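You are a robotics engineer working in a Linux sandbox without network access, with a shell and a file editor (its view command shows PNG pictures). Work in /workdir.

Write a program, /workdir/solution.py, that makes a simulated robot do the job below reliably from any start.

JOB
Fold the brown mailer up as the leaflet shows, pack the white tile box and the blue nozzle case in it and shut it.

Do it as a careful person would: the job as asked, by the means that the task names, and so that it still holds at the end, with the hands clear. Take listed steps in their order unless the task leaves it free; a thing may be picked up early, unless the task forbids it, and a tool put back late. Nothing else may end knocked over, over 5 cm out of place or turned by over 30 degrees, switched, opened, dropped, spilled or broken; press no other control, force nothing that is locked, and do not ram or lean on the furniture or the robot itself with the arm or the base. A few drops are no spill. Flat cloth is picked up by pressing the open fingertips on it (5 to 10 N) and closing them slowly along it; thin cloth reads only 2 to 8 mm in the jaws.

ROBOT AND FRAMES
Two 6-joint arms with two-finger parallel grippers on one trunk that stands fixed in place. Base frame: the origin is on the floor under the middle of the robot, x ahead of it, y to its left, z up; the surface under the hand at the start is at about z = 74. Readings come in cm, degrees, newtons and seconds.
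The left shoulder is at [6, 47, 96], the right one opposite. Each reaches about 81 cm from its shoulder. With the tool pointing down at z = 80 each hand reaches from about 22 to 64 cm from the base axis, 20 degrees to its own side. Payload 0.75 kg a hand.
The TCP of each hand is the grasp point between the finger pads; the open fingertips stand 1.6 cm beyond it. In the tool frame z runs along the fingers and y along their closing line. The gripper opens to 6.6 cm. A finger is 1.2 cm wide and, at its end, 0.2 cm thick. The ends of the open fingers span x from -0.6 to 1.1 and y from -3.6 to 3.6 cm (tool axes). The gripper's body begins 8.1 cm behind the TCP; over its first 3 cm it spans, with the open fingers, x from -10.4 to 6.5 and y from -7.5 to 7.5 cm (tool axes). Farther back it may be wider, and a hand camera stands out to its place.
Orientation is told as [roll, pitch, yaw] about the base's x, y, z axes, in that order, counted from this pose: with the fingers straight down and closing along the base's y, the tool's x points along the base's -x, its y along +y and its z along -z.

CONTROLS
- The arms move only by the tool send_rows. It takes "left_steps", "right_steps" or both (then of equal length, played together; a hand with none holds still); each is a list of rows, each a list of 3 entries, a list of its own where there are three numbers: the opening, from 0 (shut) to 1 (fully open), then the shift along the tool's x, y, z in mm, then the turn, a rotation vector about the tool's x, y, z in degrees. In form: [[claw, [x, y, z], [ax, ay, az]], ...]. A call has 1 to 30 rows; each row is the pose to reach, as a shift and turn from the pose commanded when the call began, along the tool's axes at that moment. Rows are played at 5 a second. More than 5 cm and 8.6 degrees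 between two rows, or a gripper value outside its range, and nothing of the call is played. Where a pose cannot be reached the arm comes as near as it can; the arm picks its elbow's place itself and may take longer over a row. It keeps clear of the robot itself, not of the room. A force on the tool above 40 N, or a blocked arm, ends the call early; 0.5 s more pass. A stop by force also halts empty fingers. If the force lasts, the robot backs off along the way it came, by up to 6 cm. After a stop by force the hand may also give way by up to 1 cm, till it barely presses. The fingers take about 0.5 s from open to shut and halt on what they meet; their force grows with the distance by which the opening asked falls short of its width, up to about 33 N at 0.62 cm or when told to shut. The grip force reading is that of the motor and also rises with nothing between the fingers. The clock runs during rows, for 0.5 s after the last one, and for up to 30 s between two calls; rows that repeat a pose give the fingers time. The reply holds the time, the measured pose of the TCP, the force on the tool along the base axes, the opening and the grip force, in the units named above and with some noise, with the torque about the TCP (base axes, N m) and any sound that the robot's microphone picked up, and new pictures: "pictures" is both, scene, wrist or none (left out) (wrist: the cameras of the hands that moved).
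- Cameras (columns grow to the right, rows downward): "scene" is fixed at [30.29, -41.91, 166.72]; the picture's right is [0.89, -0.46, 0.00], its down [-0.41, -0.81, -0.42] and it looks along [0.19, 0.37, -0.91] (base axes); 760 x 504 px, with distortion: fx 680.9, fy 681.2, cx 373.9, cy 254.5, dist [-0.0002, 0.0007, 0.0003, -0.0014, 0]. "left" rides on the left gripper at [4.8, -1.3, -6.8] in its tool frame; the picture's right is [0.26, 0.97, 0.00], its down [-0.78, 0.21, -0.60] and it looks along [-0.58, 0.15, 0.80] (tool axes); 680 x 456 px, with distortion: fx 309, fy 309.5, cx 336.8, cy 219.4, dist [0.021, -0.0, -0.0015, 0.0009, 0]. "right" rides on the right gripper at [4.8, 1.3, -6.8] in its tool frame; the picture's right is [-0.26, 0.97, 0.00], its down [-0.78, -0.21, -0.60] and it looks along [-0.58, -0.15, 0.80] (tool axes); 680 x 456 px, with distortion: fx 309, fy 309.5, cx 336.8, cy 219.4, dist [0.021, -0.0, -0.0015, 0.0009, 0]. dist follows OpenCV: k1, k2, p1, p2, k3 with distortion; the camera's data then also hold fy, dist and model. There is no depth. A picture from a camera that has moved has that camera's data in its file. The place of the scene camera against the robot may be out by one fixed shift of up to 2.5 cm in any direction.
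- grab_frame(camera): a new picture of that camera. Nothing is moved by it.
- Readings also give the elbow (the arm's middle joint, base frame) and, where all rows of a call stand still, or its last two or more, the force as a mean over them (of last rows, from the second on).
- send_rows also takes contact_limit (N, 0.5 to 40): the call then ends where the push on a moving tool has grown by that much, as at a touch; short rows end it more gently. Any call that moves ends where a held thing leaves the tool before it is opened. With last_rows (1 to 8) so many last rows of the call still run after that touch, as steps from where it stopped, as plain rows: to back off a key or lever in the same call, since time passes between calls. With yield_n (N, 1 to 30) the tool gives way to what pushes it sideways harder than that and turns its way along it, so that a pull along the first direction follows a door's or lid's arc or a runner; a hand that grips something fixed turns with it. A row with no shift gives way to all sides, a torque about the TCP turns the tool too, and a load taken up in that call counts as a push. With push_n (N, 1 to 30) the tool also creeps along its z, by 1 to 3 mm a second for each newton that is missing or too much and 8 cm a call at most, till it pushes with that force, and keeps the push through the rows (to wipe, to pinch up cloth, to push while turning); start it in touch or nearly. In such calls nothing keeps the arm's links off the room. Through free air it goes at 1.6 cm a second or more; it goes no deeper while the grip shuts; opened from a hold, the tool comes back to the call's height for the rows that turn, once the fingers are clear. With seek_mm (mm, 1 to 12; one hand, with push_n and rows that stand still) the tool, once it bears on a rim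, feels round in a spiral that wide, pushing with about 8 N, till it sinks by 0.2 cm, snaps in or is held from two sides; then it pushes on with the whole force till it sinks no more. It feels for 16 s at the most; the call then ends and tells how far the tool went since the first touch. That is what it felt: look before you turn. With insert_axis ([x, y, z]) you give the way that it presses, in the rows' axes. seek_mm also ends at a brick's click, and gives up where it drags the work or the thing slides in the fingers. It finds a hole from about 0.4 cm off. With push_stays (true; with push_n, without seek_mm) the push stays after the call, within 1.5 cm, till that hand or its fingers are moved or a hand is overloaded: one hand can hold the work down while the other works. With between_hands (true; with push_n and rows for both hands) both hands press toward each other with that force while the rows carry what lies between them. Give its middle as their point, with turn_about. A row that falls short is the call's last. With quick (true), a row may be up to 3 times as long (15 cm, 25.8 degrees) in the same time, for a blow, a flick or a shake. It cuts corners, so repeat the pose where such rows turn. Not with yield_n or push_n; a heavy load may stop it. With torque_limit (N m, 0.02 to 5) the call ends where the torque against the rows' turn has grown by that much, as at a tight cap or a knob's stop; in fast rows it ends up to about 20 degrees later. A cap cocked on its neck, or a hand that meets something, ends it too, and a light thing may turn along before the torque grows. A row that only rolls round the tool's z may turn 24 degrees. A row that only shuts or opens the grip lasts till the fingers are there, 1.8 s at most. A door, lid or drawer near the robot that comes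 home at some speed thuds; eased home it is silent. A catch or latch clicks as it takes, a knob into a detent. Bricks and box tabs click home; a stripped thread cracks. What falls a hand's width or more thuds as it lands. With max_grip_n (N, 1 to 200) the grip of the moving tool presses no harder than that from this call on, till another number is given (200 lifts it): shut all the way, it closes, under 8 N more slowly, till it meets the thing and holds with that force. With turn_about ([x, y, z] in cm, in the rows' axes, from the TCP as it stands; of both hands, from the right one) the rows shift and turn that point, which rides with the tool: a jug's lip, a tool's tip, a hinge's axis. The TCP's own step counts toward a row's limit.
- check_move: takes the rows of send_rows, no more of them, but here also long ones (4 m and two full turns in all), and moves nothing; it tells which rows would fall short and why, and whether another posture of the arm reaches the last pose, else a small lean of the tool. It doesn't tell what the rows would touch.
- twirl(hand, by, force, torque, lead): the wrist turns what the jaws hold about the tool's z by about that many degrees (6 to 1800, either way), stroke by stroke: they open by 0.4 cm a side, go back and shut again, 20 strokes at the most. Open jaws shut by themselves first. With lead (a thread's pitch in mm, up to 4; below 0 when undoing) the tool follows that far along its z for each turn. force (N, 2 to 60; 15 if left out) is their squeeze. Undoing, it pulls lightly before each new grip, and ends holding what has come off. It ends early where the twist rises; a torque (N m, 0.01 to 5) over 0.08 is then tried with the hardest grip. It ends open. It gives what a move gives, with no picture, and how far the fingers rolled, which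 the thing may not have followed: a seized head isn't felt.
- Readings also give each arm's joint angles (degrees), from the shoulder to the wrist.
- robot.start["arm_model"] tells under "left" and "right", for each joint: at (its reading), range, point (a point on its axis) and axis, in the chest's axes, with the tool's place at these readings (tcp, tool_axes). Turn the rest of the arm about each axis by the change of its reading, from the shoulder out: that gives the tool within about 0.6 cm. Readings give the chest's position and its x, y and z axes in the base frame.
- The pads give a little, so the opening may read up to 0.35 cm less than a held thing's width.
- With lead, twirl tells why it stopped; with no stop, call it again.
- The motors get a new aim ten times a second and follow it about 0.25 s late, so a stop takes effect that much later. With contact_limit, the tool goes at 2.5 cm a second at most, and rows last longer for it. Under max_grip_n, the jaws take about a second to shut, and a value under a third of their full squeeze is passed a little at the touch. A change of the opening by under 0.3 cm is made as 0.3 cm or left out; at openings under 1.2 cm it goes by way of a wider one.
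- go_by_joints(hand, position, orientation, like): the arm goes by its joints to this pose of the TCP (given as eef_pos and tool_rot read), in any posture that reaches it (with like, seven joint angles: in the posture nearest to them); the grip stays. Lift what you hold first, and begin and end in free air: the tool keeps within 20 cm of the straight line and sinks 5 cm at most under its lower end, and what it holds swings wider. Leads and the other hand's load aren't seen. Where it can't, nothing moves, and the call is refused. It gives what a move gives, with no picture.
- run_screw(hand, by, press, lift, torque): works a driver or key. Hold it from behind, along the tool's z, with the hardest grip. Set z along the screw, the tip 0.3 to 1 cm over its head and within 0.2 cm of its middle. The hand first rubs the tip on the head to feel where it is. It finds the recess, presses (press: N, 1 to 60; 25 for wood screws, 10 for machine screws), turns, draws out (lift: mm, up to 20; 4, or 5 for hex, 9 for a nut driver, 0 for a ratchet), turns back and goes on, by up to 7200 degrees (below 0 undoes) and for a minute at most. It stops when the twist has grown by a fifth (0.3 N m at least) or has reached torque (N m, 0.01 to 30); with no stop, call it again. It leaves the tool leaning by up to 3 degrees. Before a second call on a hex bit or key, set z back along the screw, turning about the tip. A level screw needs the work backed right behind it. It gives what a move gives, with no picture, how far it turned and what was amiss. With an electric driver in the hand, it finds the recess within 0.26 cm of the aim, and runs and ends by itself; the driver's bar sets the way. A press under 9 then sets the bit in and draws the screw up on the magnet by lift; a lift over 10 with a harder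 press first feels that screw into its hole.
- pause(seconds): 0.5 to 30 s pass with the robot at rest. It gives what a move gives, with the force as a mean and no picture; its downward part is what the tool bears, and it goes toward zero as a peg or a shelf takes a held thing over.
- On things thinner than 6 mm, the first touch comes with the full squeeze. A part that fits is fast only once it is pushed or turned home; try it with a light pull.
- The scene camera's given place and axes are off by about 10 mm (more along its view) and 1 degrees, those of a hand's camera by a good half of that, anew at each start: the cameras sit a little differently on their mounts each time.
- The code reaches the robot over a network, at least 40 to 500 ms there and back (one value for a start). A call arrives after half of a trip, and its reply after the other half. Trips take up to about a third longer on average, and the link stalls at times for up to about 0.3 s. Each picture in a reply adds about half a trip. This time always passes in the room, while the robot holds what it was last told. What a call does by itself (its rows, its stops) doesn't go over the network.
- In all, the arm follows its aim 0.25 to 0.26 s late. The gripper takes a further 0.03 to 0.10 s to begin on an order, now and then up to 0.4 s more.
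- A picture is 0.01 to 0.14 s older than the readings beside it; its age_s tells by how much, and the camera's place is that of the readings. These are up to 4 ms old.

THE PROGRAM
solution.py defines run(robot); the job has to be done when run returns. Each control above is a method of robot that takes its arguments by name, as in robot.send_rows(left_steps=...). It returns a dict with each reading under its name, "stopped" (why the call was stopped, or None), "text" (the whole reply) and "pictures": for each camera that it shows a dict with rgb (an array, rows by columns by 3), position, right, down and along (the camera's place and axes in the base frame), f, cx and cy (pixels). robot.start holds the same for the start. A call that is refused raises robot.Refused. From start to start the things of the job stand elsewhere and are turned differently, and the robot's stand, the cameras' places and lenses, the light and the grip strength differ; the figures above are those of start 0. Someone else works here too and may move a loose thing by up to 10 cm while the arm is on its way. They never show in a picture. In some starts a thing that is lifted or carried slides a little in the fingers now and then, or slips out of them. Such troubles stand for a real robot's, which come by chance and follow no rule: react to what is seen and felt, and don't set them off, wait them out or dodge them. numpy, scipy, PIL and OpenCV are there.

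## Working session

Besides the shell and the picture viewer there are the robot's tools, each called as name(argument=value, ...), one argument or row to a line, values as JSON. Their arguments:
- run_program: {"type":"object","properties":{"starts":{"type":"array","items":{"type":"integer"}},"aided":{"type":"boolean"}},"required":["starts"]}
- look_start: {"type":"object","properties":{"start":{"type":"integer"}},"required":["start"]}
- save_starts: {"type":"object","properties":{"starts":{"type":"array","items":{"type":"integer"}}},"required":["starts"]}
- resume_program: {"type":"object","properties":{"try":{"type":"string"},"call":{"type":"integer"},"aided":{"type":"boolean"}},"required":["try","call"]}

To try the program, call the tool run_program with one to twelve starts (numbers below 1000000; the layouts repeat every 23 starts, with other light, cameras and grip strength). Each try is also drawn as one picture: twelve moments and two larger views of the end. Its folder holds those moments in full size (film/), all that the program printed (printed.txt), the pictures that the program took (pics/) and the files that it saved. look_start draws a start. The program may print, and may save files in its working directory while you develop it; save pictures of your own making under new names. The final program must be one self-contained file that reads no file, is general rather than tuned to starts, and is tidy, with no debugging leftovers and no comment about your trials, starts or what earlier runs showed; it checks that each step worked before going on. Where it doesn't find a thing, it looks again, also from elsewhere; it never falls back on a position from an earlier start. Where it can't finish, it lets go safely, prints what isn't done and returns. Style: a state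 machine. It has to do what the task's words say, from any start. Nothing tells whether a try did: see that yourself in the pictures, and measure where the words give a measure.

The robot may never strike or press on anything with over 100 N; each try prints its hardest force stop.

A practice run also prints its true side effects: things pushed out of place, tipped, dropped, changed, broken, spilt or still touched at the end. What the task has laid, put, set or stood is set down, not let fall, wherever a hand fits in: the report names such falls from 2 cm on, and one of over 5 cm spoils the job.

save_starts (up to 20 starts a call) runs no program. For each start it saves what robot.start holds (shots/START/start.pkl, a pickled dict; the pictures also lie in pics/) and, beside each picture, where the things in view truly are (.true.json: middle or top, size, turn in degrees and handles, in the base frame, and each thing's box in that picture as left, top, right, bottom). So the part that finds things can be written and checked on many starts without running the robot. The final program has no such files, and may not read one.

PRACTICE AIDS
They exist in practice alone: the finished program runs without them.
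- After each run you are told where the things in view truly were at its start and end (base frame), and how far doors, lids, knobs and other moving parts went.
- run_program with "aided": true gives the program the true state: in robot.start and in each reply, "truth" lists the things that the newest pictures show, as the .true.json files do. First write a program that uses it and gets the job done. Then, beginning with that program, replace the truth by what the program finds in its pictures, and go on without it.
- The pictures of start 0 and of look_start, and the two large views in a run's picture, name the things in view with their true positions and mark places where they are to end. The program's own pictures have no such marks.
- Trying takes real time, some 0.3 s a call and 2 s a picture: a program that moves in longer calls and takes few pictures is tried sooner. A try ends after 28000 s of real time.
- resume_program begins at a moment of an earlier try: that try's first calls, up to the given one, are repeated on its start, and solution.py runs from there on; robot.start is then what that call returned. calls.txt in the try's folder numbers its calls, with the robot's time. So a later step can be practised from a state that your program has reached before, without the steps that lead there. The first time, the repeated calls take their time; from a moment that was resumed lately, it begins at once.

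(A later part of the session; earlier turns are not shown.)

```bash
cd /workdir; cat dev/lab.py; cat solution.py; cat dev/dry.py; cat dev/geo.py; cat dev/srch.py
```

```text
"""development harness round the program in src/"""
import sys,os,glob,pickle,builtins,copy,types
import numpy as np
np.set_printoptions(precision=2,suppress=True,linewidth=170)
sys.path.insert(0,'/workdir/dev')
for _f in sorted(glob.glob('/workdir/src/*.py')): exec(compile(open(_f).read(),_f,'exec'),globals())
import geo
_out=None
def print(*a):
    global _out
    if DRY: return builtins.print(*a)
    _out=_out or open('out.txt','w'); builtins.print(*a,file=_out,flush=True)
DRY=False
SHORT={'front':'F','back':'B','lid':'L','tuck':'T'}
for _s in SIDE:
    for _n,_k in(('front ear','FE'),('back ear','BE'),('wing','W'),('outer','O'),('top','P'),('inner','I')): SHORT[f'{_s} {_n}']=_s[0]+_k
TRUE={'front wall':'front','back wall':'back','lid':'lid','tuck flap':'tuck'}
for _s in SIDE:
    for _n,_k in(('front ear','front ear'),('back ear','back ear'),('lid wing','wing'),('outer wall','outer'),('wall top','top'),('inner wall','inner')): TRUE[f'{_s} {_n}']=f'{_s} {_k}'
class Fake:
    def __init__(s,start): s.start=start
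class LabRig(Rig):
    def __init__(s,robot):
        s.n=0; s.log=[]; s.A={}; s.last=robot.start; s.worst={}; super().__init__(robot)
    def state(s): return pickle.dumps({k:({h:a.__dict__ for h,a in v.items()} if k=='arms' else v) for k,v in s.__dict__.items() if k not in('robot','log','last')})
    def load(s,st):
        d=pickle.loads(st)
        for h,a in d.pop('arms').items(): s.arms[h].__dict__.update(a)
        s.__dict__.update(d)
    def call(s,control,**k):
        if DRY:
            for a in s.arms.values(): a.measured=a.goal.copy(); a.width=a.grip*6.6
            s.n+=1; s.t=getattr(s,'t',0)+.8+.2*len(k.get('left_steps') or k.get('right_steps') or []); return {'stopped':None,'text':''}
        r=super().call(control,**k); s.n+=1; s.last={**s.last,**r}
        ex=[l for l in r.get('text','').split('\n') if l and not l.startswith(('time','left_','right_','chest','left joints','right joints','stops so far'))]
        if ex and control!='grab_frame': print('  !!',s.n,ex)
        for t in r.get('truth',[]):
            n=t['name'].replace('brown mailer ','')
            if 'now' in t: s.A[TRUE.get(n,n)]=t['now']
        s.log.append({'n':s.n,'r':r,'S':s.state()}); return r
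    def save(s):
        if not DRY: pickle.dump(s.log,open('log.pkl','wb'))
    def truth(s): return {t['name']:t for t in s.last.get('truth',[])}
    def true_frame(s):
        t=s.truth().get('brown mailer')
        if t and not DRY: s.origin=vec(*t['centre'][:2],74); s.axes=rot([0,0,t['yaw']+90])
    def pic(s,*cams):
        for c in cams: DRY or s.call('grab_frame',camera=c)
    def show(s,tag='',*hands,A=None):
        if DRY:
            if A: s.A.update(A)
            a={SHORT[k]:v for k,v in s.A.items()}; K={h:s.key(h) for h in SIDE}; o=f'{tag} t={s.t:.0f} apart={geo.apart(K["left"][:3],K["right"][:3])}'
            for h in hands: o+=f' | {h[0]} {K[h].p.round(1)} q{s.arms[h].goal.round(0).astype(int)} '+geo.fmt(geo.clear(*K[h][:3],h,a,.6))
            return print(o)
        o=f"#{s.n} {tag} t={s.last.get('time')}"; m=s.truth().get('brown mailer')
        for h in hands: o+=f" |{h[0]}{s.at(h).round(1)} d{-s.lag(h).round(1)} F{(s.axes.T@s.last[h+'_contact_force']).round(0).astype(int)} w{s.last[h+'_gripper_width']}"
        if m: o+=f" |box{m['centre'][:2]} {m['yaw']+90:.0f}"+(f" t{m['tilt']}" if m['tilt'] else '')
        seen={TRUE.get(n.replace('brown mailer ','')) for n in s.truth()}
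        print(o,' '.join(f"{SHORT.get(k,k)}={v:.0f}{'' if k in seen else '?'}" for k,v in s.A.items() if abs(v)>1.5))
def resume(robot,run,call):
    log={l.get('n',i):l for i,l in enumerate(pickle.load(open(f'/workdir/runs/{run}/log.pkl','rb')))}
    if DRY: robot=Fake(pickle.load(open(f'/workdir/shots/{run.split("start")[1]}/start.pkl','rb')))
    g=LabRig(robot)
    if 'S' in log[call]: g.load(log[call]['S'])
    else:
        import bot
        for h,H in pickle.loads(log[call]['H']).items(): g.arms[h].__dict__.update(errors=H.x,goal=H.q,command=H.cmd,lagging=H.dir,sag=H.bias,force=H.F,grip=H.g,measured=H.qm)
    g.n=call; g.last={**g.last,**log[call]['r']}
    if DRY:
        t=g.truth().get('brown mailer'); g.t=0
        if t: g.origin=vec(*t['centre'][:2],74); g.axes=rot([0,0,t['yaw']+90])
    return g
import sys; sys.path.insert(0,'/workdir/dev')
from lab import *
def run(robot):
    g=resume(robot,'032_start11',101); g.true_frame()
    try: body(g)
    finally: g.save()
def rise(g,h,d):
    k=g.key(h)._replace(force=ZERO); g.go({h:[k,k._replace(p=k.p+d)]},step=2)
def hold(g,h,x,y,R,grip=0,press=22,up=3):
    z=CARD+max(0,-R[2,0]); g.go({h:[Key(vec(x,y,z+up),R,grip)]},step=3.5); g.go({h:[Key(vec(x,y,z+.9),R,grip),Key(vec(x,y,z),R,grip),Key(vec(x,y,z),R,grip,-press*EZ)]},step=1.2)
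def braced(g,h,keys,share=.9):
    k=g.key(OTHER[h]); return {h:keys,OTHER[h]:[k._replace(force=vec(*(-share*a.force[:2]),k.force[2])) for a in keys]}
def pry(g,h,hinge,out,L,R,top,F,T=0,fade=(15,60),tries=3):
    d=lambda t: out*cos(t)+EZ*sin(t); at=lambda r,t,dz=0,f=ZERO: finger_key(hinge+r*d(t)+EZ*dz,R,1,out,f)
    f=lambda t: -F*np.interp(t,fade,(1,.3))*d(t)+T*min(1,t/10)*d(t+90)
    for k in range(tries):
        g.go({h:[at(L+.6,0,2),at(L+.6,0,.8)]},step=2)
        seq=[at(L+.55,0,dz) for dz in(.4,.1,-.15)]+[at(L+v,0,-.15,-EZ*2) for v in(.4,.2,0)]+[at(L,0,-.15,-EZ*2-out*F*k) for k in(.25,.5,.75,1,1)]
        seq+=[at(L,t,0,f(t)) for t in np.degrees(np.arange(0,1.1,.15)/L)]; g.go(braced(g,h,seq)); g.show('edge',h); t=np.degrees(1.05/L)
        if norm(g.lag(h))<1.2:
            ts=np.degrees(np.arange(1.3,L*np.radians(top),.3)/L); t=ts[-1]
            g.go(braced(g,h,[at(L,t,0,f(t)) for t in ts])); g.show('pried',h)
            if norm(g.lag(h))<1.5: return True
        g.go(braced(g,h,[at(L,t,0,f(t)*.5),at(L,t),at(L+.4,t),at(L+.8,t)])); g.show('off',h); g.true_frame()
    return False
def body(g):
    h='left'; o='right'; R=aim(o,0,80,-90)
    g.go({o:[Key(vec(.45,-7.9,7.5),R,.4),Key(vec(.45,-8,4.5),R,.4)]},step=1.5); g.go({o:[Key(vec(.45,-8,4.5),R,0)]},dwell=2,max_grip_n=25); g.go({o:[Key(vec(.45,-8,4.5),R,0,-14*EZ)]}); g.show('hold',o)
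    k=g.key(h); g.go({h:[k._replace(grip=.4,force=ZERO)]},dwell=2); rise(g,h,vec(0,3,8)); g.true_frame(); g.show('free',h)
    def fork(th,y,grip,N=0,al=15):
        p,n=spot({'back':th},'back',16.6,y,.14); d=vec(cos(th),0,sin(th)); R=tool(-EY*cos(al)-d*sin(al),-d); return Key(p,R,grip,n*N)
    k=fork(41,15,.5); g.travel({h:[Key(vec(3,16,15),aim(h,0,45,-90),.5),k]}); g.show('a',h); g.go({h:[fork(41,6.3,.5)]},step=1.5); g.show('b',h)
    for a in((43,6.3,.15,0),(55,6.3,.15,.5),(70,6.3,.15,1),(82,6.3,.15,1.5),(92,6.3,.15,2),(97,6.3,.15,2.5)):
        g.go(braced(g,h,[fork(*a)]),step=.6); g.show(f'{a[0]}',h,A={'back':a[0]})
    g.pic('scene')
    g.go(braced(g,h,[fork(88,6.3,1),fork(75,6.3,1),fork(60,6.3,1)]),step=.7); g.show('off',h,A={'back':60}); g.pic('scene','right')
import sys; sys.path.insert(0,'/workdir/dev'); sys.path.insert(0,'/workdir')
import os; os.chdir('/tmp')
import lab; lab.DRY=True
import solution; solution.run(None)
import numpy as np, cv2, pickle
from kin import *
np.set_printoptions(precision=2,suppress=True,linewidth=170)
def cs(a): return np.cos(np.radians(a)),np.sin(np.radians(a))
def arc(cx,cy,r,a0,a1,n): return [(cx+r*np.cos(a),cy+r*np.sin(a)) for a in np.radians(np.linspace(a0,a1,n))]
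def rect(x0,x1,y0,y1): return [(x0,y0),(x1,y0),(x1,y1),(x0,y1)]
def sym(h): return h+[(x,-y) for x,y in h[::-1]]
PAN={'base':(None,None,None,rect(-4.64,4.64,-8.33,8.33)),
 'F':('base',(-4.64,0),(-1,0),sym(arc(-10.7,0,1.1,15,90,4)+[(-10.7,8),(-4.64,8)])),
 'B':('base',(4.64,0),(1,0),rect(4.64,10.75,-8,8)),
 'L':('B',(10.75,0),(1,0),rect(10.75,19.7,-7.2,7.2)),
 'T':('L',(19.7,0),(1,0),sym([(19.7,6.7)]+arc(22.9,4.4,2.3,90,0,5)))}
for n,s in(('l',1),('r',-1)):
    m=lambda P,sx=1:[(sx*x,s*y) for x,y in P]
    ear=[(4.95,8),(10.55,8),(10.45,9.7),(8.9,12.2),(5.3,12.2),(4.95,11.9)]
    PAN[n+'FE']=('F',(0,8*s),(0,s),m(ear,-1)); PAN[n+'BE']=('B',(0,8*s),(0,s),m(ear))
    PAN[n+'W']=('L',(0,7.2*s),(0,s),m([(10.95,7.2),(11.6,9.2),(13,11),(14.9,12.3),(17.2,12.3),(19.1,7.2)]))
    PAN[n+'O']=('base',(0,8.33*s),(0,s),m(rect(-4.78,4.78,8.33,14.43)))
    PAN[n+'P']=(n+'O',(0,14.43*s),(0,s),m(rect(-4.38,4.38,14.43,15.1)))
    PAN[n+'I']=(n+'P',(0,15.1*s),(0,s),m([(-4.35,15.1),(4.35,15.1),(4.05,21.05),(-4.05,21.05)]))
def frames(A):
    T={}
    for n,(par,pt,d,_) in PAN.items():
        if par is None: T[n]=(np.eye(3),np.zeros(3)); continue
        R,t=T[par]; Q=rod(np.array([d[1],-d[0],0.]),np.radians(A.get(n,0))); p=np.array([*pt,.14]); T[n]=(R@Q,t+R@(p-Q@p))
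    return T
def on(A,n,x,y,z=.14): R,t=frames(A)[n]; return R@[x,y,z]+t
DT={}
for n,v in PAN.items():
    im=np.full((700,700),255,np.uint8); cv2.fillPoly(im,[np.round((np.array(v[3])+35)*10).astype(np.int32)],0); DT[n]=cv2.distanceTransform(im,cv2.DIST_L2,5)/10
def blk(x0,x1,y0,y1,b0,b1,d=.6):
    g=[np.linspace(a,b,max(2,int(abs(b-a)/d)+1)) for a,b in((x0,x1),(y0,y1),(-b0,-b1))]; P=np.stack(np.meshgrid(*g,indexing='ij'),-1)
    k=np.ones(P.shape[:3],bool); k[1:-1,1:-1,1:-1]=0; return P[k]
def fing():
    o=[]
    for b in np.arange(0,9.7,.35):
        u=min(b/7,1); o.append(blk(-.1-2.7*u,1+1.3*u,0,.25+2.45*u,b,b+.01,.4))
    return np.vstack(o)
FG=fing()
def parts(g,hand):
    w=3.3*g; cy=-1.3 if hand=='left' else 1.3; f=FG+[0,w,0]; near=FG[:,2]>-1.3
    P={'tip+':f[near],'tip-':f[near]*[1,-1,1],'f+':f[~near],'f-':f[~near]*[1,-1,1],'rail':blk(-3.3,3.3,-7.6,7.6,9.7,12.3),'cam':blk(3.5,6.3,cy-1.4,cy+1.4,7.8,10.5),
       'mount':blk(-10.6,-4,-2.2,2.2,11,15.5),'body':blk(-3.3,3.3,-3.5,3.5,12.3,24,1.)}
    return P
def cloud(p,R,g,hand): return {k:v@R.T+p for k,v in parts(g,hand).items()}
def clear(p,R,g,hand,A,lim=1.0):
    T=frames(A); out={}
    for k,P in cloud(p,R,g,hand).items():
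        if P[:,2].min()<lim and k[:3]!='tip': out[k+'/table']=round(P[:,2].min(),1)
        for n,(Q,t) in T.items():
            if n=='base' or (abs(Q[2,2]-1)<1e-6 and abs(t[2])<1e-6): continue
            U=(P-t)@Q; ij=np.clip(np.round((U[:,:2]+35)*10).astype(int),0,699); d=DT[n][ij[:,1],ij[:,0]]; dz=U[:,2]-.14
            D=np.hypot(d,np.maximum(np.abs(dz)-.14,0)); m=D.min()
            if m<lim:
                z=dz[d==0]
                if len(z) and z.min()<.14 and z.max()>-.14: m=-min(z.max()+.14,.14-z.min())
                out[k+'/'+n]=round(m,1)
    return out
def apart(a,b):
    from scipy.spatial import cKDTree
    P=np.vstack(list(cloud(*a,'left').values())); Q=np.vstack(list(cloud(*b,'right').values())); return round(cKDTree(P).query(Q)[0].min(),1)
def tool(z,x):
    z=unit(z); x=np.array(x,float); x=unit(x-z*(x@z)); return np.stack([x,np.cross(z,x),z],1)
_s=pickle.load(open('/workdir/shots/11/start.pkl','rb')); CH={h:Chain(_s['arm_model'][h]) for h in('left','right')}
def joints(h,p,R,q0=None,c=(32,0,74)):
    P=np.array(c)+p-1.6*R[:,2]
    if q0 is not None: return CH[h].ik(P,R,q0)
    best=None
    for j4 in(0,70,-70):
        for j7 in(0,110,-110):
            r=CH[h].ik(P,R,[45,30,100,j4,50,j7]); k=r[1]+r[2]+(r[0][4]<0)*.5
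            if best is None or k<best[0]-1e-2: best=(k,r)
    return best[1]
def aim(az,el,roll,sy):
    """az: 0 = straight from own side, + = from the lid's side; roll 0 = camera below; + turns the camera toward +X"""
    ca,sa=cs(az); ce,se=cs(el); b=np.array([sa*ce,sy*ca*ce,se]); x0=np.array([sa*se,sy*ca*se,-ce]); t=np.array([ca,-sy*sa,0]); c,s=cs(roll)
    return tool(-b,c*x0+s*t)
def fmt(d): return ' '.join(f'{k}={v}' for k,v in d.items())
def fingerpose(p,R,g,side):
    y=R[:,1]*np.sign(R[:,1]@side); return np.array(p,float)-y*3.3*g-R[:,0]*.45
import sys,itertools; sys.path.insert(0,'/workdir/dev')
import lab; lab.DRY=True
from lab import *
from scipy.spatial import cKDTree
G=LabRig(Fake(pickle.load(open('/workdir/shots/11/start.pkl','rb'))))
def cl(k,h,A,skip=('tip',)):
    d=geo.clear(*k[:3],h,{SHORT.get(a,a):v for a,v in A.items()},3.0); d={a:v for a,v in d.items() if not a.startswith(skip)}
    return min(((v,a) for a,v in d.items()),default=(3,''))
def pts(k,h): return np.vstack(list(geo.cloud(*k[:3],h).values()))
def reach(k,h,c=(35,0,74)):
    G.origin=vec(*c); a=G.arms[h]; best=None
    for j4,j6 in((0,0),(70,-110),(-70,110),(70,70),(-70,-70),(0,100),(0,-100)):
        q,m=a.solve(G.origin+k.p,k.R,vec(45,30,100,j4,50,j6)); mar=min((q-a.limits[:,0]).min(),(a.limits[:,1]-q).min(),q[4]-10,(q[2]-45)/1.5) if m<.1 else -99
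        if best is None or mar>best[0]: best=(mar,q)
        if mar>15: break
    return best
def holder(h,xy,others,azs=(-30,-15,0,15,30,45),els=(45,55,65,75,85),rolls=(0,-45,-90,-135,180,135,90,45),grip=0,top=8,c=(35,0,74)):
    T=[cKDTree(pts(k,OTHER[h])) for k,A in others]; out=[]
    for az,el,ro in itertools.product(azs,els,rolls):
        R=aim(h,az,el,ro); k=Key(vec(*xy,CARD+max(0,-R[2,0])),R,grip); P=pts(k,h)
        if (P@EX).min()+c[0]<17.5: continue
        ap=min(t.query(P[::2],distance_upper_bound=6)[0].min() for t in T)
        if ap<1: continue
        m=min(cl(k,h,A,('tip','f+/table','f-/table')) for _,A in others)
        if m[0]<.3: continue
        mar,q=reach(k,h,c)
        if mar>3: out.append((round(min(ap-1,m[0],mar/8),2),az,el,ro,round(ap,1),m,round(mar),q.round(0)))
    for o in sorted(out,key=lambda o:-o[0])[:top]: print(*o)
```

View /workdir/start0/pics/000_scene.png

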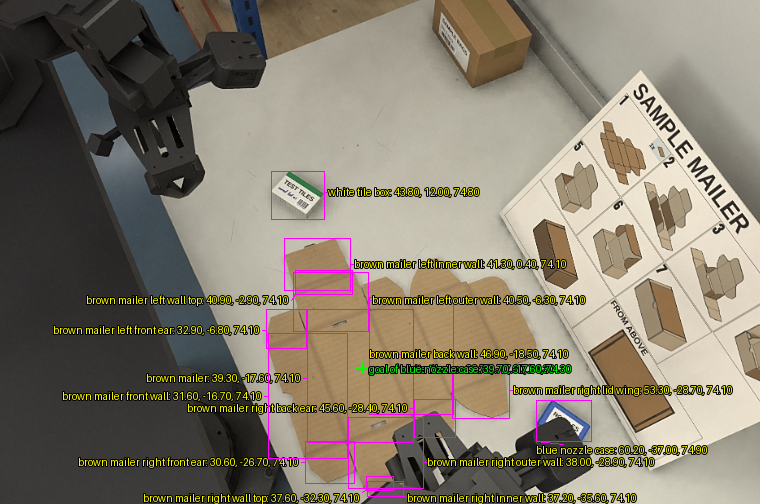

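```bash
cd /workdir; cat dev/flat.py dev/cal1.py dev/cal2.py dev/cal3.py dev/rect.py dev/mont.py dev/last.sh dev/go.sh; ls runs; ls shots/0 shots/0/pics
```

```text
import numpy as np, cv2
from kin import *
from scipy.optimize import least_squares
from scipy.spatial import cKDTree
def arc(cx,cy,r,a0,a1,n): return [(cx+r*np.cos(a),cy+r*np.sin(a)) for a in np.radians(np.linspace(a0,a1,n))]
HALF=arc(-10.7,0,1.1,0,90,5)+[(-10.7,8.0),(-10.55,8.05),(-10.45,9.7),(-8.9,12.2),(-5.3,12.2),(-4.78,11.9),(-4.78,14.43),(-4.4,14.43),(-4.35,15.1),(-4.05,21.05),(-.85,21.05),(-.85,21.3),(.85,21.3),(.85,21.05),(4.05,21.05),(4.35,15.1),(4.4,14.43),(4.78,14.43),(4.78,11.9),(5.3,12.2),(8.9,12.2),(10.45,9.7),(10.55,8.05),(10.95,7.4),(11.6,9.2),(13,11),(14.9,12.3),(17.2,12.3),(19.1,7.3),(19.7,7.25),(19.7,6.7)]+arc(22.9,4.4,2.3,90,0,5)
def outline(half=HALF,step=.25):
    P=np.array(list(half)+[(x,-y) for x,y in half[::-1]][:-1]); pts=[];ns=[]
    for a,b in zip(P,np.roll(P,-1,0)):
        L=np.linalg.norm(b-a); n=max(1,int(round(L/step))); d=(b-a)/L
        for t in (np.arange(n)+.5)/n: pts.append(a+(b-a)*t); ns.append([-d[1],d[0]])
    return np.array(pts),np.array(ns)
def camR(c): return Rot.from_matrix(np.stack([c['right'],c['down'],c['along']],1)).as_matrix()
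def pix(c,D):
    x=D[...,0]/D[...,2]; y=D[...,1]/D[...,2]
    k1,k2,p1,p2,k3=c['dist']; r=x*x+y*y; q=1+k1*r+k2*r*r+k3*r**3
    return np.stack([c['f']*(x*q+2*p1*x*y+p2*(r+2*x*x))+c['cx'], c['fy']*(y*q+p1*(r+2*y*y)+2*p2*x*y)+c['cy']],-1)
def rays(c,uv):
    K=np.array([[c['f'],0,c['cx']],[0,c['fy'],c['cy']],[0,0,1]])
    n=cv2.undistortPoints(np.asarray(uv,float).reshape(-1,1,2),K,np.array(c['dist'],float)).reshape(-1,2)
    return np.c_[n,np.ones(len(n))]
def edges(rgb):
    f=cv2.GaussianBlur(rgb.astype(np.float32),(0,0),.8); s=f.sum(2)+20
    w=(f[...,0]-f[...,2])/s; lum=f.mean(2)
    tab=(lum>90)&(w<.09)&(w>-.05); w0=np.median(w[tab]); l0=np.median(lum[tab])
    br=(w>w0+.09)&(lum>.4*l0); w1=np.median(w[br]); 
    b=f[...,2]; a=(w-w0)/(w1-w0)
    m=((a>.5)&(lum>.33*l0)).astype(np.uint8); m=cv2.morphologyEx(m,cv2.MORPH_OPEN,np.ones((3,3),np.uint8))
    T=cv2.erode(((a<.3)&(lum>.6*l0)).astype(np.uint8),np.ones((3,3),np.uint8))
    near=cv2.dilate(T,cv2.getStructuringElement(cv2.MORPH_ELLIPSE,(9,9)))>0
    e=(m>0)&(cv2.erode(m,np.array([[0,1,0],[1,1,1],[0,1,0]],np.uint8))==0)&near
    ys,xs=np.nonzero(e); g=cv2.GaussianBlur(a,(0,0),1.); gx=cv2.Sobel(g,cv2.CV_32F,1,0)[ys,xs]; gy=cv2.Sobel(g,cv2.CV_32F,0,1)[ys,xs]
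    n=-np.c_[gx,gy]; n/=np.linalg.norm(n,axis=1)[:,None]+1e-9; p=np.c_[xs,ys].astype(np.float32)
    ts=np.linspace(-2.5,3.5,13); Q=(p[:,None]+n[:,None]*ts[None,:,None]).astype(np.float32)
    v=cv2.remap(a.astype(np.float32),Q[...,0],Q[...,1],cv2.INTER_LINEAR); v=np.clip(v/np.maximum(v[:,:1],.6),0,1)
    t=ts[0]+np.trapezoid(v,ts,axis=1)
    return p+n*t[:,None],n
def fit_cam(c,M,cen,half=HALF,E=None,gates=(60,40,25,15,8,4,2.5,2,2)):
    """true camera pose, given the true blank pose"""
    o,on=outline(half); W=np.c_[o,np.full(len(o),.2)]@M.T+cen; Wn=np.c_[on,np.zeros(len(o))]@M.T
    e,en=E if E is not None else edges(c['rgb']); p=np.array(c['position'],float); R=camR(c)
    for gate in gates:
      for it in range(3):
        D=(W-p)@R; ok=D[:,2]>3; u=pix(c,D[ok]); Tn=np.cross([0,0,1],Wn[ok])
        tt=pix(c,(W[ok]+.05*Tn-p)@R)-u; n=np.c_[-tt[:,1],tt[:,0]]; n/=np.linalg.norm(n,axis=1)[:,None]
        n*=np.sign(((pix(c,(W[ok]+.05*Wn[ok]-p)@R)-u)*n).sum(1))[:,None]
        d,i=cKDTree(np.c_[u,n*gate*1.2]).query(np.c_[e,en*gate*1.2]); k=d<gate*1.2+3
        Wk=W[ok][i[k]]; nk=n[i[k]]; ek=e[k]
        def res(x):
            r=((pix(c,(Wk-p-x[:3])@(rv(x[3:])@R))-ek)*nk).sum(1)
            return np.r_[r,x[:3]*gate*.5,x[3:]*gate*.05]
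        s=least_squares(res,np.zeros(6),loss='cauchy',f_scale=gate/3,max_nfev=4); p=p+s.x[:3]; R=rv(s.x[3:])@R
    r=s.fun[:-6]
    Jm=s.jac[:-6]; cov=np.linalg.inv(Jm.T@Jm+1e-6*np.eye(6))
    return p,R,dict(n=int(k.sum()),tot=len(e),med=np.median(np.abs(r)),e=ek,u=pix(c,(W[ok]-p)@R),sd=np.sqrt(np.diag(cov))*2,cov=cov)
import sys,pickle; sys.path.insert(0,'dev')
from flat import *
np.set_printoptions(precision=2,suppress=True,linewidth=200)
out=[]
for run in sys.argv[1:]:
  log=pickle.load(open(f'runs/{run}/log.pkl','rb'))
  th={t['name']:t for l in log for t in l['r'].get('truth',[])}
  cen=np.array([*th['brown mailer']['centre'][:2],74.]); d=np.array(th['brown mailer left inner wall']['handles'][0])-th['brown mailer right inner wall']['handles'][0]
  M=rv([0,0,np.degrees(np.arctan2(d[1],d[0]))-90]); ims=[]
  for l in log[1:]:
    r=l['r']
    for h,c in r.get('pictures',{}).items():
        try: p,R,inf=fit_cam(c,M,cen)
        except Exception as ex: print('fail',ex); continue
        o=dict(run=run,h=h,c=c,p=p,R=R,inf=inf,M=M,cen=cen,r={k:v for k,v in r.items() if k not in('pictures','truth')},am=log[0]['r']['arm_model'],cmd=l['cmd']); out.append(o)
        if h!='scene':
            Rt=rpy2R(r[h+'_tool_rot']); pt=np.array(r[h+'_eef_pos']); dR=R@camR(c).T; pt2=p+dR@(pt-c['position'])
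            print(h[0],inf['n'],f"{inf['med']:.2f}",'tcp err',pt2-pt,'rot',lg(dR),'intool',Rt.T@lg(dR),'sd',inf['sd'][:3].max().round(2),np.array(r[h+'_joint angles'])[J].round(0))
        else: print('scene',inf['n'],f"{inf['med']:.2f}",p-c['position'],lg(R@camR(c).T))
        im=c['rgb'][...,::-1].copy()
        for u in inf['u']: 
            if np.abs(u).max()<2000: cv2.circle(im,tuple(np.round(u).astype(int)),1,(0,0,255),-1)
        ims.append(cv2.resize(im,(272,182)))
  ims+=[ims[0]*0]*(30-len(ims)); cv2.imwrite(f'/tmp/{run}.png',np.vstack([np.hstack(ims[i:i+5]) for i in range(0,30,5)]))
pickle.dump(out,open('/tmp/cal.pkl','wb'))
import sys,pickle; sys.path.insert(0,'dev')
from flat import *
np.set_printoptions(precision=2,suppress=True,linewidth=200)
out=pickle.load(open('/tmp/cal.pkl','rb'))
for run in sorted(set(o['run'] for o in out)):
 for h in('left','right'):
  O=[o for o in out if o['h']==h and o['run']==run and o['inf']['med']<.6 and o['inf']['n']>400]; ch=Chain(O[0]['am'][h])
  D=[]
  for o in O:
    q=np.array(o['r'][h+'_joint angles'])[J]; Rt=rpy2R(o['r'][h+'_tool_rot']); pt=np.array(o['r'][h+'_eef_pos']); c=o['c']
    p0,R0_=ch.fk(q); pts,axs=ch.fk(q,True)[2:]
    com=pt-Rt[:,2]*11; g=np.array([np.cross(com-pts[i],[0,0,-1])@axs[i] for i in range(6)])
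    qc=ch.ik(o['cmd'][h][0],o['cmd'][h][1],q)[0]
    D.append((q,Rt,pt,Rt.T@(c['position']-pt),Rt.T@camR(c),o,p0,R0_,g,qc-q))
  print(run,h,'fk-vs-read',np.abs([d[6]-d[2] for d in D]).max(0),'mount',np.mean([d[3] for d in D],0),np.std([d[3] for d in D],0))
  for mode in ['off','off+sag','off+sag+lash','off+base']:
    def res(x,pr=True):
        r=[]
        for q,Rt,pt,mp,mR,o,p0,R0_,g,dq in D:
            qq=q+x[:6]
            if 'sag' in mode: qq=qq+x[12:18]*g/30
            if 'lash' in mode: qq=qq+x[18:24]*np.tanh(dq/.2)
            p,R=ch.fk(qq); p=p+pt-p0; R=R@R0_.T@Rt
            if 'base' in mode: p=rv(x[27:30])@(p-[6,47*(1 if h=='left' else -1),96])+[6,47*(1 if h=='left' else -1),96]+x[24:27]; R=rv(x[27:30])@R
            cp=p+R@(mp+x[6:9]); cR=R@rv(x[9:12])@mR
            r+=[*(cp-o['p']),*(lg(cR@o['R'].T)*.4)]
        return np.r_[r,x*.02] if pr else np.reshape(r,(-1,6))
    s=least_squares(res,np.zeros(30)); r=res(s.x,False)
    print('  ',mode,'rms',np.sqrt((r**2).mean(0)),'q',s.x[:6],'m',s.x[6:12],'\n        ',s.x[12:][np.abs(s.x[12:])>1e-6])
import sys,pickle; sys.path.insert(0,'dev')
from flat import *
np.set_printoptions(precision=2,suppress=True,linewidth=200)
out=pickle.load(open('/tmp/cal.pkl','rb')); C={}
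for h in('left','right'):
  O=[o for o in out if o['h']==h and o['inf']['med']<.6 and o['inf']['n']>400]; ch=Chain(O[0]['am'][h]); D=[]
  for o in O:
    q=np.array(o['r'][h+'_joint angles'])[J]; Rt=rpy2R(o['r'][h+'_tool_rot']); pt=np.array(o['r'][h+'_eef_pos']); c=o['c']
    q=ch.ik(pt,Rt,q)[0]
    D.append((q,Rt.T@(c['position']-pt),Rt.T@camR(c),o))
  sh=np.array([6,47*(1 if h=='left' else -1),96])
  def res(x,pr=True):
    r=[]
    for q,mp,mR,o in D:
        p,R=ch.fk(q+x[:6]); p=rv(x[15:18])@(p-sh)+sh+x[12:15]; R=rv(x[15:18])@R
        cp=p+R@(mp+x[6:9]); cR=R@rv(x[9:12])@mR
        r+=[*(cp-o['p']),*(lg(cR@o['R'].T)*.4)]
    return np.r_[r,x*.05*np.r_[[.5]*6,[2]*3,[2]*3,[1]*3,[1]*3]] if pr else np.reshape(r,(-1,6))
  s=least_squares(res,np.zeros(18)); C[h]=s.x; print(h,np.sqrt((res(s.x,False)**2).mean(0)),s.x, np.sqrt(np.diag(np.linalg.inv(s.jac.T@s.jac)))*.07)
o=[o for o in out if o['h']=='scene'][0]; C['scene']=(o['p'],o['R'])
pickle.dump(C,open('dev/cal11.pkl','wb'))
import json, numpy as np, cv2, pickle,sys
def proj(c,P):
    d=P-np.array(c['position']); z=d@np.array(c['along']); x=d@np.array(c['right'])/z; y=d@np.array(c['down'])/z
    k1,k2,p1,p2,k3=c['dist']; r=x*x+y*y; q=1+k1*r+k2*r*r+k3*r**3
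    return np.stack([c['f']*(x*q+2*p1*x*y+p2*(r+2*x*x))+c['cx'], c['fy']*(y*q+p1*(r+2*y*y)+2*p2*x*y)+c['cy']],-1)
def rect(im,c,cen,yaw,S=25):
    a=np.radians(yaw); X,Y=np.meshgrid(np.arange(28,-14,-1/S),np.arange(24,-24,-1/S),indexing='ij')
    P=np.stack([cen[0]+np.cos(a)*X-np.sin(a)*Y,cen[1]+np.sin(a)*X+np.cos(a)*Y,X*0+74.25],-1)
    uv=proj(c,P).astype(np.float32)
    return cv2.remap(im,uv[...,0],uv[...,1],cv2.INTER_CUBIC)
if __name__=='__main__':
    c=json.load(open('shots/22/pics/000_scene.json')); im=cv2.imread('shots/22/pics/000_scene.png')
    r=rect(im,c,[39.4,-22.4],0)
    for k in range(-12,28,2):
        cv2.line(r,(0,(28-k)*25),(15,(28-k)*25),(0,0,255)); cv2.putText(r,str(k),(18,(28-k)*25+5),0,.5,(0,0,255))
    for k in range(-22,24,2):
        cv2.line(r,((24-k)*25,0),((24-k)*25,15),(0,0,255)); cv2.putText(r,str(k),((24-k)*25-8,30),0,.5,(0,0,255))
    cv2.imwrite('/tmp/a.png',r)
import sys,glob,cv2,numpy as np,os
a=sys.argv[1:]; d=sorted(glob.glob('/workdir/runs/*/'))[-1]
if a and os.path.isdir('/workdir/runs/'+a[0]): d='/workdir/runs/'+a.pop(0)+'/'
pat=a[0] if a else '*'; lo=int(a[1]) if len(a)>1 else 1; hi=int(a[2]) if len(a)>2 else 9999; W=int(a[3]) if len(a)>3 else 3
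f=[x for x in sorted(glob.glob(d+f'pics/*{pat}.png')) if lo<=int(os.path.basename(x)[:3])<=hi]; w=1500//W; h=w*2//3; ims=[]
for x in f:
    im=cv2.imread(x)
    if 'scene' not in x: im=cv2.rotate(im,cv2.ROTATE_180)
    elif os.environ.get('CROP'): x0,y0,cw=map(int,os.environ['CROP'].split(',')); im=im[y0:y0+cw*2//3,x0:x0+cw]
    im=cv2.resize(im,(w,h),interpolation=cv2.INTER_AREA if im.shape[1]>w else cv2.INTER_CUBIC); cv2.putText(im,os.path.basename(x)[:-4],(4,16),0,.5,(0,0,255),1); ims.append(im)
while len(ims)%W: ims.append(ims[0]*0)
cv2.imwrite('/tmp/a.png',np.vstack([np.hstack(ims[i:i+W]) for i in range(0,len(ims),W)]))
#!/bin/bash
date +%T; n=$(ls /workdir/runs | tail -1 | cut -c1-3)
for d in /workdir/runs/${n}_*; do echo $d; cut -c1-${1:-220} $d/out.txt; grep -A14 Traceback $d/printed.txt; done; true
#!/bin/bash
rm -rf /workdir/dev/lock; mkdir /workdir/dev/lock; date +%T
003_start0
004_start11
004_start6
005_start11
006_start11
007_start11
008_start11
009_start11
010_start11
011_start11
012_start11
013_start11
014_start11
015_start11
016_start11
017_start11
018_start11
019_start11
020_start11
021_start11
022_start11
023_start11
024_start11
025_start11
026_start11
027_start11
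028_start11
029_start11
030_start11
031_start11
032_start11
033_start11
034_start11
shots/0:
pics
start.pkl

shots/0/pics:
000_left.json
000_left.png
000_left.true.json
000_right.json
000_right.png
000_right.true.json
000_scene.json
000_scene.png
000_scene.true.json
```

```bash
cd /workdir; ls runs/029_start11 runs/031_start11 | head -30; cut -c1-200 runs/029_start11/out.txt | head -50; cut -c1-210 runs/031_start11/out.txt | head -50
```

```text
runs/029_start11:
calls.txt
film
film.png
log.pkl
out.txt
out_old.txt
pics
printed.txt
solution.py

runs/031_start11:
calls.txt
film
film.png
log.pkl
out.txt
pics
printed.txt
solution.py
#33 drag t=74.0 |l[5.8 2.1 0.4] d[ 1.   1.1 -0.5] F[-9  5  5] w6.01 |box[37.5, 6.2] 4 B=46 rBE=46
#36 held t=79.4 |l[0.3 0.3 0.3] d[ 0.   0.3 -0. ] F[-1  2 28] w0.0 |box[37.5, 6.2] 4 B=46 rBE=46
#39 edge t=88.5 |r[-7.4 -3.4  1.6] d[-0.   0.2 -0.2] F[-12   5 -11] w6.59 |box[37.5, 6.3] 5 B=46 rBE=46 F=6
#40 pried t=92.7 |r[-2.2 -4.9  5.8] d[ 2.7 -1.4  0.1] F[ 0  1 -7] w6.59 |box[37.5, 6.3] 5 B=46 rBE=46 F=5
#41 off t=94.5 |r[-5.3 -3.8  6. ] d[ 0.1 -0.2 -0.3] F[ 7 12 -7] w6.59 |box[37.5, 6.3] 5 B=46 rBE=46 F=5
#43 edge t=101.0 |r[-7.2 -3.6  1.7] d[ 0.1 -0.  -0. ] F[-11   4  -9] w6.59 |box[37.5, 6.3] 5 B=46 rBE=46 F=12
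#44 pried t=105.2 |r[-3.7 -3.9  6.1] d[ 1.2 -0.3  0.4] F[-5  1 -5] w6.59 |box[37.5, 6.3] 5 B=46 rBE=46 F=68
#45 70 t=106.5 |r[-3.3 -4.   6.3] d[ 1.2 -0.4  0.4] F[-7 -5 -5] w4.68 |box[37.5, 6.3] 5 B=46 rBE=46 F=82
#46 85 t=108.0 |r[-2.  -4.   6.3] d[ 1.7 -0.4  0.7] F[-11  -9   5] w3.28 |box[37.5, 6.3] 5 B=46 rBE=46 F=102
#47 105 t=109.5 |r[-1.9 -3.9  5.8] d[ 0.7 -0.3  0.4] F[-15 -14   9] w2.03 |box[37.5, 6.3] 5 B=46 rBE=46 F=110
#49 out t=113.5 |r[-7.6 -5.7  7.6] d[-0.1 -0.1 -0.1] F[ 7 11 -7] w3.35 |box[37.5, 6.3] 5 B=46 rBE=46 F=57
#54 behind t=121.0 |r[-9.5 -3.6  3.1] d[-0.2  0.   0.1] F[-3 -2  8] w0.0 |box[37.7, 6.1] 5 B=46 rBE=46 F=56
#55 60 t=122.7 |r[-7.  -3.6  4.5] d[ 0.9 -0.   0.2] F[-1  1 -8] w0.0 |l[3.4 0.3 0.3] d[0.6 0.  0. ] F[ 6 -6 20] w0.0 |box[37.7, 6.1] 5 B=46 rBE=46 F=79
#56 90 t=124.9 |r[-3.9 -4.1  5.6] d[ 1.3 -0.5  0.1] F[-8 -6  2] w0.0 |l[3.4 0.3 0.3] d[0.6 0.  0. ] F[ 6 -5 20] w0.0 |box[37.6, 6.1] 5 B=46 rBE=46 F=103
#57 120 t=127.0 |r[-1.2 -4.3  4.8] d[ 1.3 -0.7 -0.2] F[-11  -8   4] w0.0 |l[3.4 0.3 0.3] d[0.5 0.1 0. ] F[ 4 -2 20] w0.0 |box[37.6, 6.1] 6 B=46 rBE=46 F=131
#58 150 t=129.2 |r[-0.2 -3.8  3.7] d[ 0.3 -0.2  0.4] F[-15 -13  14] w0.0 |l[3.3 0.3 0.3] d[ 0.5  0.1 -0. ] F[10 -9 22] w0.0 |box[37.6, 6.2] 6 B=46 rBE=46 F=146 lFE=-22 rFE=-22
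#59 167 t=131.0 |r[ 0.5 -3.8  2.4] d[ 0.3 -0.2  0.4] F[-14 -13  16] w0.0 |l[3.4 0.4 0.3] d[ 0.5  0.1 -0. ] F[ 2 -3 18] w0.0 |box[37.6, 6.2] 6 B=46 rBE=46 F=161 lFE=-74 rFE=-74
#61 out t=135.5 |r[-6.3 -5.8  9.3] d[ 0.1 -0.1  0.1] F[ 7 11 -6] w0.0 |box[37.6, 6.2] 6 B=46 rBE=46 F=86 lFE=-37 rFE=-37
#76 pinch t=179.7 |l[-4.6  4.6  0.9] d[0.  0.1 0.5] F[-6  8 28] w0.23 |box[37.6, 6.1] 5 B=46 rBE=46 F=90 lFE=-22 rP=12 rFE=-4
#77 ear0 t=182.2 |r[ -6.4 -11.    4.2] d[ 0.  -0.3  0.3] F[1 1 5] w0.0 |box[37.6, 6.1] 5 B=46 rBE=46 F=89 lFE=-21 rP=12 rFE=-4
#78 ear t=187.1 |r[-2.4 -5.5  3.9] d[ 0.5 -0.3  0. ] F[ 8  7 -1] w0.0 |box[37.6, 6.1] 5 B=46 rBE=46 F=89 lFE=-21 rP=12 rFE=156
#79 ear off t=189.0 |r[-1.4 -6.8  7.7] d[-0.  -0.1 -0.1] F[ 2  2 -7] w0.0 |box[37.6, 6.1] 5 B=46 rBE=46 F=89 lFE=-20 rP=12 rFE=81
#81 under t=195.3 |r[  1.8 -20.9   0.6] d[ 1.3 -1.6  0.1] F[ -8 -13   7] w0.0 |box[37.9, 6.5] 8 B=46 rBE=46 F=89 lFE=-16 rP=10 rFE=81
#82 roll (25, 15, 0) t=198.0 |r[  0.9 -17.3   5.4] d[ 0.4 -0.1  0.2] F[ 1 -1 -9] w0.0 |box[38.0, 6.5] 8 B=46 rBE=46 F=90 lFE=-15 rP=34 rI=13 rO=12 rFE=81
#83 roll (55, 18, 0) t=200.8 |r[  0.6 -13.2   8.6] d[ 0.1 -0.1  0. ] F[ 1 -1 -8] w0.0 |box[38.0, 6.5] 8 B=45 rBE=47 F=89 lFE=-14 rP=38 rI=13 rO=40 rFE=83
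#84 roll (90, 20, 5) t=203.7 |r[ 0.6 -7.5  9.4] d[ 0.2 -0.2  0.2] F[-8 -8  5] w0.0 |box[38.0, 6.5] 8 B=41 rBE=81 F=89 lFE=-14 rP=33 rI=10 rO=80 rFE=88
#85 roll (90, 50, 10) t=205.5 |r[ 0.6 -7.   7.6] d[0.2 0.3 0.7] F[-7 -7  7] w4.02 |box[38.0, 6.5] 8 B=41 rBE=87 F=89 lFE=-14 rP=41 rI=13 rO=87 rFE=89
#86 roll (90, 85, 10) t=207.0 |r[ 0.7 -6.3  7.1] d[0.2 0.4 1.9] F[-14 -16  20] w4.25 |box[38.0, 6.5] 8 B=41 rBE=91 F=89 lFE=-14 rP=49 rI=12 rO=91 rFE=106
#87 roll (90, 90, 40) t=209.0 |r[ 1.1 -6.7  4.4] d[0.6 0.  0.7] F[ -9 -10   5] w3.98 |box[38.2, 6.7] 9 B=41 rBE=87 F=89 lFE=-12 rP=92 rI=28 rO=87 rFE=95
#88 roll (90, 90, 70) t=210.8 |r[ 0.5 -7.   3.2] d[0.1 0.4 0.6] F[-10 -11   3] w2.54 |box[38.1, 6.7] 9 B=41 rBE=88 F=89 lFE=-13 rP=99 rI=54 rO=89 rFE=89
#90 roll 180 t=213.3 |r[ 0.4 -7.2  3.1] d[-0.   0.8  0.7] F[ -9 -11   3] w1.87 |box[38.1, 6.6] 8 B=41 rBE=88? F=89 lFE=-15 rP=99? rI=62 rO=89 rFE=89
#91 squeeze t=215.1 |r[ 0.4 -7.2  3.1] d[-0.1  0.7  0.7] F[ -8 -11   4] w1.87 |box[38.1, 6.6] 8 B=41 rBE=88? F=89 lFE=-15 rP=99? rI=62 rO=89 rFE=89
#94 open t=218.5 |r[ 0.4 -7.1  3.1] d[-0.1  0.9  0.7] F[7 9 0] w2.69 |box[38.1, 6.6] 8 B=41 rBE=88 F=89 lFE=-15? rP=97 rI=56 rO=89 rFE=89
#95 up t=220.4 |r[ 0.2 -7.9  9.2] d[-0.2  0.1 -0.2] F[ 3  3 -7] w2.69 |box[38.0, 6.5] 8 B=41 rBE=54 F=89 lFE=-15? rP=57 rI=34 rO=48 rFE=84
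```

```bash
cd /workdir; sed -n '/^def body/,$p' runs/029_start11/solution.py; echo ------; sed -n '/^def body/,$p' runs/031_start11/solution.py;  echo ------; sed -n '/^def body/,$p' runs/032_start11/solution.py; cut -c1-200 runs/032_start11/out.txt; head -5 runs/032_start11/calls.txt; grep -n -i "drag" runs/02[0-9]*/solution.py | head
```

```text
def body(g):
    h='right'; o='left'; g.A.update({'back':48,'right back ear':46})
    rise(g,o,3*EZ); Rh=aim(o,0,65,180); g.go({o:[Key(vec(-2,4,9),aim(o,0,60,-90),.9),Key(vec(0,2,6),aim(o,0,65,-179),.9)]},step=3,turn=8); hold(g,o,0,1,Rh,.9,7)
    g.go({o:[Key(vec(4.8,1,.9),Rh,.9,vec(3,0,-7))]},step=.3); g.show('drag',o); rise(g,o,2*EZ); g.true_frame()
    if DRY: g.origin=g.origin+[4.8,0,0]
    hold(g,o,.3,0,Rh,0,17); g.show('held',o); g.true_frame()
    R=rot([0,-10,0])@aim(h,0,70,0)
    g.go({h:[Key(vec(0,-14,11),aim(h,10,65,0),1),Key(vec(-7,-5,6),R,1)]},step=3)
    if not pry(g,h,vec(-4.64,-4,0),-EX,6.06,R,55,7,3): return
    def wall(th,r,grip,N):
        p,n=spot({'front':th},'front',-4.64-r,-4,-.05); return finger_key(p,R,grip,-EX,n*N)
    for a in((70,5.6,.7,3.5),(85,5,.5,3.5),(105,5,.3,3.5)):
        g.go(braced(g,h,[wall(*a)]),step=.4); g.show(f'{a[0]}',h,A={'front':a[0]})
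    g.go(braced(g,h,[wall(70,5.3,.5,1.5),wall(45,6,.5,0)]),step=.8); rise(g,h,vec(0,-2,3)); g.show('out',h,A={'front':55}); g.true_frame(); g.pic('scene')
    if g.A['front']<40: return
    rise(g,o,1.5*EZ); hold(g,o,3,0,Rh,0,17,1.5); g.true_frame(); R=aim(h,0,60,0)
    def wall(th,off,N):
        p,n=spot({'front':th},'front',-9.7,-4,-off); return Key(p-.45*R[:,0],R,0,n*N)
    g.go({h:[wall(48,1.5,0)._replace(p=wall(48,1.5,0).p+3*EZ),wall(48,1.5,0)]},step=2); g.show('behind',h)
    for a in((60,.8,2),(90,.45,3.5),(120,.3,4),(150,.3,4),(167,.3,4)):
        g.go(braced(g,h,[wall(*a)]),step=.5); g.show(f'{a[0]}',h,o,A={'front':a[0]})
    g.go(braced(g,h,[wall(140,.3,2),wall(110,.5,1),wall(80,.8,0)]),step=1); rise(g,h,vec(0,-2,4)); g.show('out',h,A={'front':90}); g.true_frame(); g.pic('scene')
------
def body(g):
    h='right'; o='left'; Rh=aim(o,0,65,180)
    rise(g,o,8*EZ); g.true_frame(); g.go({o:[Key(vec(-4.8,4.5,8.5),Rh,.5),Key(vec(-4.7,4.5,1.2),Rh,.5),Key(vec(-4.7,4.5,1.2),Rh,.12)]},step=1.5)
    g.go({o:[Key(vec(-4.64,4.5,1.2),Rh,0)]},dwell=2,max_grip_n=15); g.go({o:[Key(vec(-4.64,4.5,.4),Rh,0,-12*EZ)]}); g.show('pinch',o); g.true_frame(); R=rot([0,8,0])@aim(h,0,72,-90)
    def ear(ph,off=0,dz=0):
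        p,n=spot({'front':90,'right front ear':ph},'right front ear',-8.4,-11,-.1-off); return Key(p-n*.55-.45*R[:,0]+dz*EZ,R,0)
    g.go({h:[Key(vec(-6,-14,11),R,0),ear(-8,1,4),ear(-8,1)]},step=2.5); g.show('ear0',h)
    g.go({h:[ear(a) for a in range(10,171,20)]},step=.7); g.show('ear',h,A={'right front ear':165})
    g.go({h:[ear(150),ear(130),ear(130,0,4)]},step=1.5); g.show('ear off',h,A={'right front ear':90})
    def roll(o,P,I,el,grip,a,N=0,off=.1):
        R=aim(h,0,el,-90); p,n=spot({'right outer':o,'right top':P,'right inner':I},'right inner',0,-15.1-a,-off)
        return finger_key(p,R,grip,vec(0,sin(el),cos(el)),n*N)
    R=aim(h,0,45,-90); g.go({h:[Key(vec(0,-23,10),aim(h,0,60,-90),1),Key(vec(.45,-25,6),R,0),Key(vec(.45,-22.5,1.2),R,0),Key(vec(.45,-22,.5),R,0)]},step=2); g.go({h:[Key(vec(.45,-20.3,.5),R,0),Key(vec(.45,-19.3,.5),R,0)]},step=.5); g.show('under',h)
    for a in((25,15,0,45,0,3.5,0),(55,18,0,45,0,3,0),(90,20,5,45,0,2.5,0),(90,50,10,50,.6,2.5,0),(90,85,10,60,.65,2.8,0),(90,90,40,76,.6,3.5,0),(90,90,70,86,.38,3.8,0)):
        g.go({h:[roll(*a)]},step=.6); g.show(f'roll {a[:3]}',h,A=dict(zip(('right outer','right top','right inner'),a)))
    g.pic('scene')
    g.go({h:[roll(90,90,90,90,.14,3.8,0,0)]*3},step=.3); g.show('roll 180',h,A={'right inner':90})
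    k=g.key(h); g.go({h:[k._replace(grip=.08)]},dwell=3,max_grip_n=15); g.show('squeeze',h); g.pic('scene','right')
    g.go({h:[k._replace(grip=.4)]},dwell=3); g.show('open',h); rise(g,h,7*EZ); g.show('up',h); g.pic('scene','right')
------
def body(g):
    h='right'; o='left'; k=g.key(h); p=vec(.45,-7.6,2.9)
    for el in(80,70,80,90,97):
        g.go({h:[Key(p+[0,-.3*(el>85),0],aim(h,0,el,-90),0)]},turn=3,dwell=1,max_grip_n=25); g.show(f'el {el}',h)
    g.pic('right')
    g.go({h:[Key(p+[0,-.3,-.8],aim(h,0,90,-90),0,-12*EZ)]},dwell=2,max_grip_n=12); g.show('down',h); g.pic('right')
    g.go({h:[Key(p+[0,-.3,0],aim(h,0,90,-90),.45)]},dwell=2); g.show('open',h); rise(g,h,7*EZ); g.show('up',h); g.pic('right')
#92 el 80 t=217.6 |r[ 0.1 -7.7  3.2] d[-0.4 -0.1  0.3] F[6 6 3] w1.21 |box[38.4, 6.9] 10 B=41 rBE=89 F=89 lFE=-11 rP=72 rI=102 rO=89 rFE=89
#93 el 70 t=219.5 |r[ 0.1 -7.6  3.4] d[-0.4 -0.   0.5] F[8 8 5] w1.52 |box[38.4, 6.9] 10 B=41 rBE=89 F=89 lFE=-10 rP=49 rI=120 rO=90 rFE=89
#94 el 80 t=221.4 |r[ 0.1 -7.8  3.2] d[-0.3 -0.2  0.3] F[-17 -17  10] w1.01 |box[38.4, 6.9] 10 B=41 rBE=89 F=89 lFE=-11 rP=71 rI=109 rO=90 rFE=89
  !! 95 ['heard: click']
#95 el 90 t=223.4 |r[ 0.2 -7.9  3.1] d[-0.3  0.   0.2] F[-17 -18   4] w0.86 |box[38.4, 6.9] 10 B=41 rBE=90 F=89 lFE=-11 rP=84 rI=96 rO=90 rFE=90
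#96 el 97 t=225.1 |r[ 0.4 -7.8  3. ] d[-0.   0.1  0.1] F[-19 -22   6] w0.94 |box[38.5, 7.0] 11 B=41 rBE=90 F=89 lFE=-9 rP=93 rI=88 rO=90 rFE=90
#98 down t=227.5 |r[ 0.5 -7.8  2.9] d[0.  0.1 0.8] F[ 8  8 17] w0.94 |box[38.5, 7.0] 11 B=41 rBE=90 F=89 lFE=-9 rP=93 rI=87 rO=90 rFE=90
#100 open t=229.8 |r[ 0.2 -8.1  2.5] d[-0.3 -0.2 -0.4] F[ 0  0 -6] w3.0 |box[38.5, 7.0] 11 B=41 rBE=89 F=89 lFE=-10 rP=91 rI=88 rO=90 rFE=89
#101 up t=231.8 |r[ 0.4 -7.9  9.7] d[-0.  -0.  -0.2] F[ 3  2 -6] w3.0 |box[38.5, 7.0] 11 B=41 rBE=89 F=89 lFE=-10 rP=91 rI=88 rO=90 rFE=89
1 4.0 s send_rows
2 6.6 s send_rows
3 8.3 s send_rows
4 9.9 s send_rows
5 14.4 s send_rows
runs/026_start11/solution.py:9:    path(b,'left',[([2.7,2.5,.8],Rh,.9,[3,0,-7])],step=.3); b.show('drag','left')
runs/027_start11/solution.py:9:    path(b,'left',[([5.5,2.5,.8],Rh,.9,[3,0,-7])],step=.3); b.show('drag','left')
runs/028_start11/solution.py:29:    g.go({o:[Key(vec(4.8,1,.9),Rh,.9,vec(3,0,-7))]},step=.3); g.show('drag',o); rise(g,o,2*EZ); g.true_frame()
runs/029_start11/solution.py:29:    g.go({o:[Key(vec(4.8,1,.9),Rh,.9,vec(3,0,-7))]},step=.3); g.show('drag',o); rise(g,o,2*EZ); g.true_frame()
```

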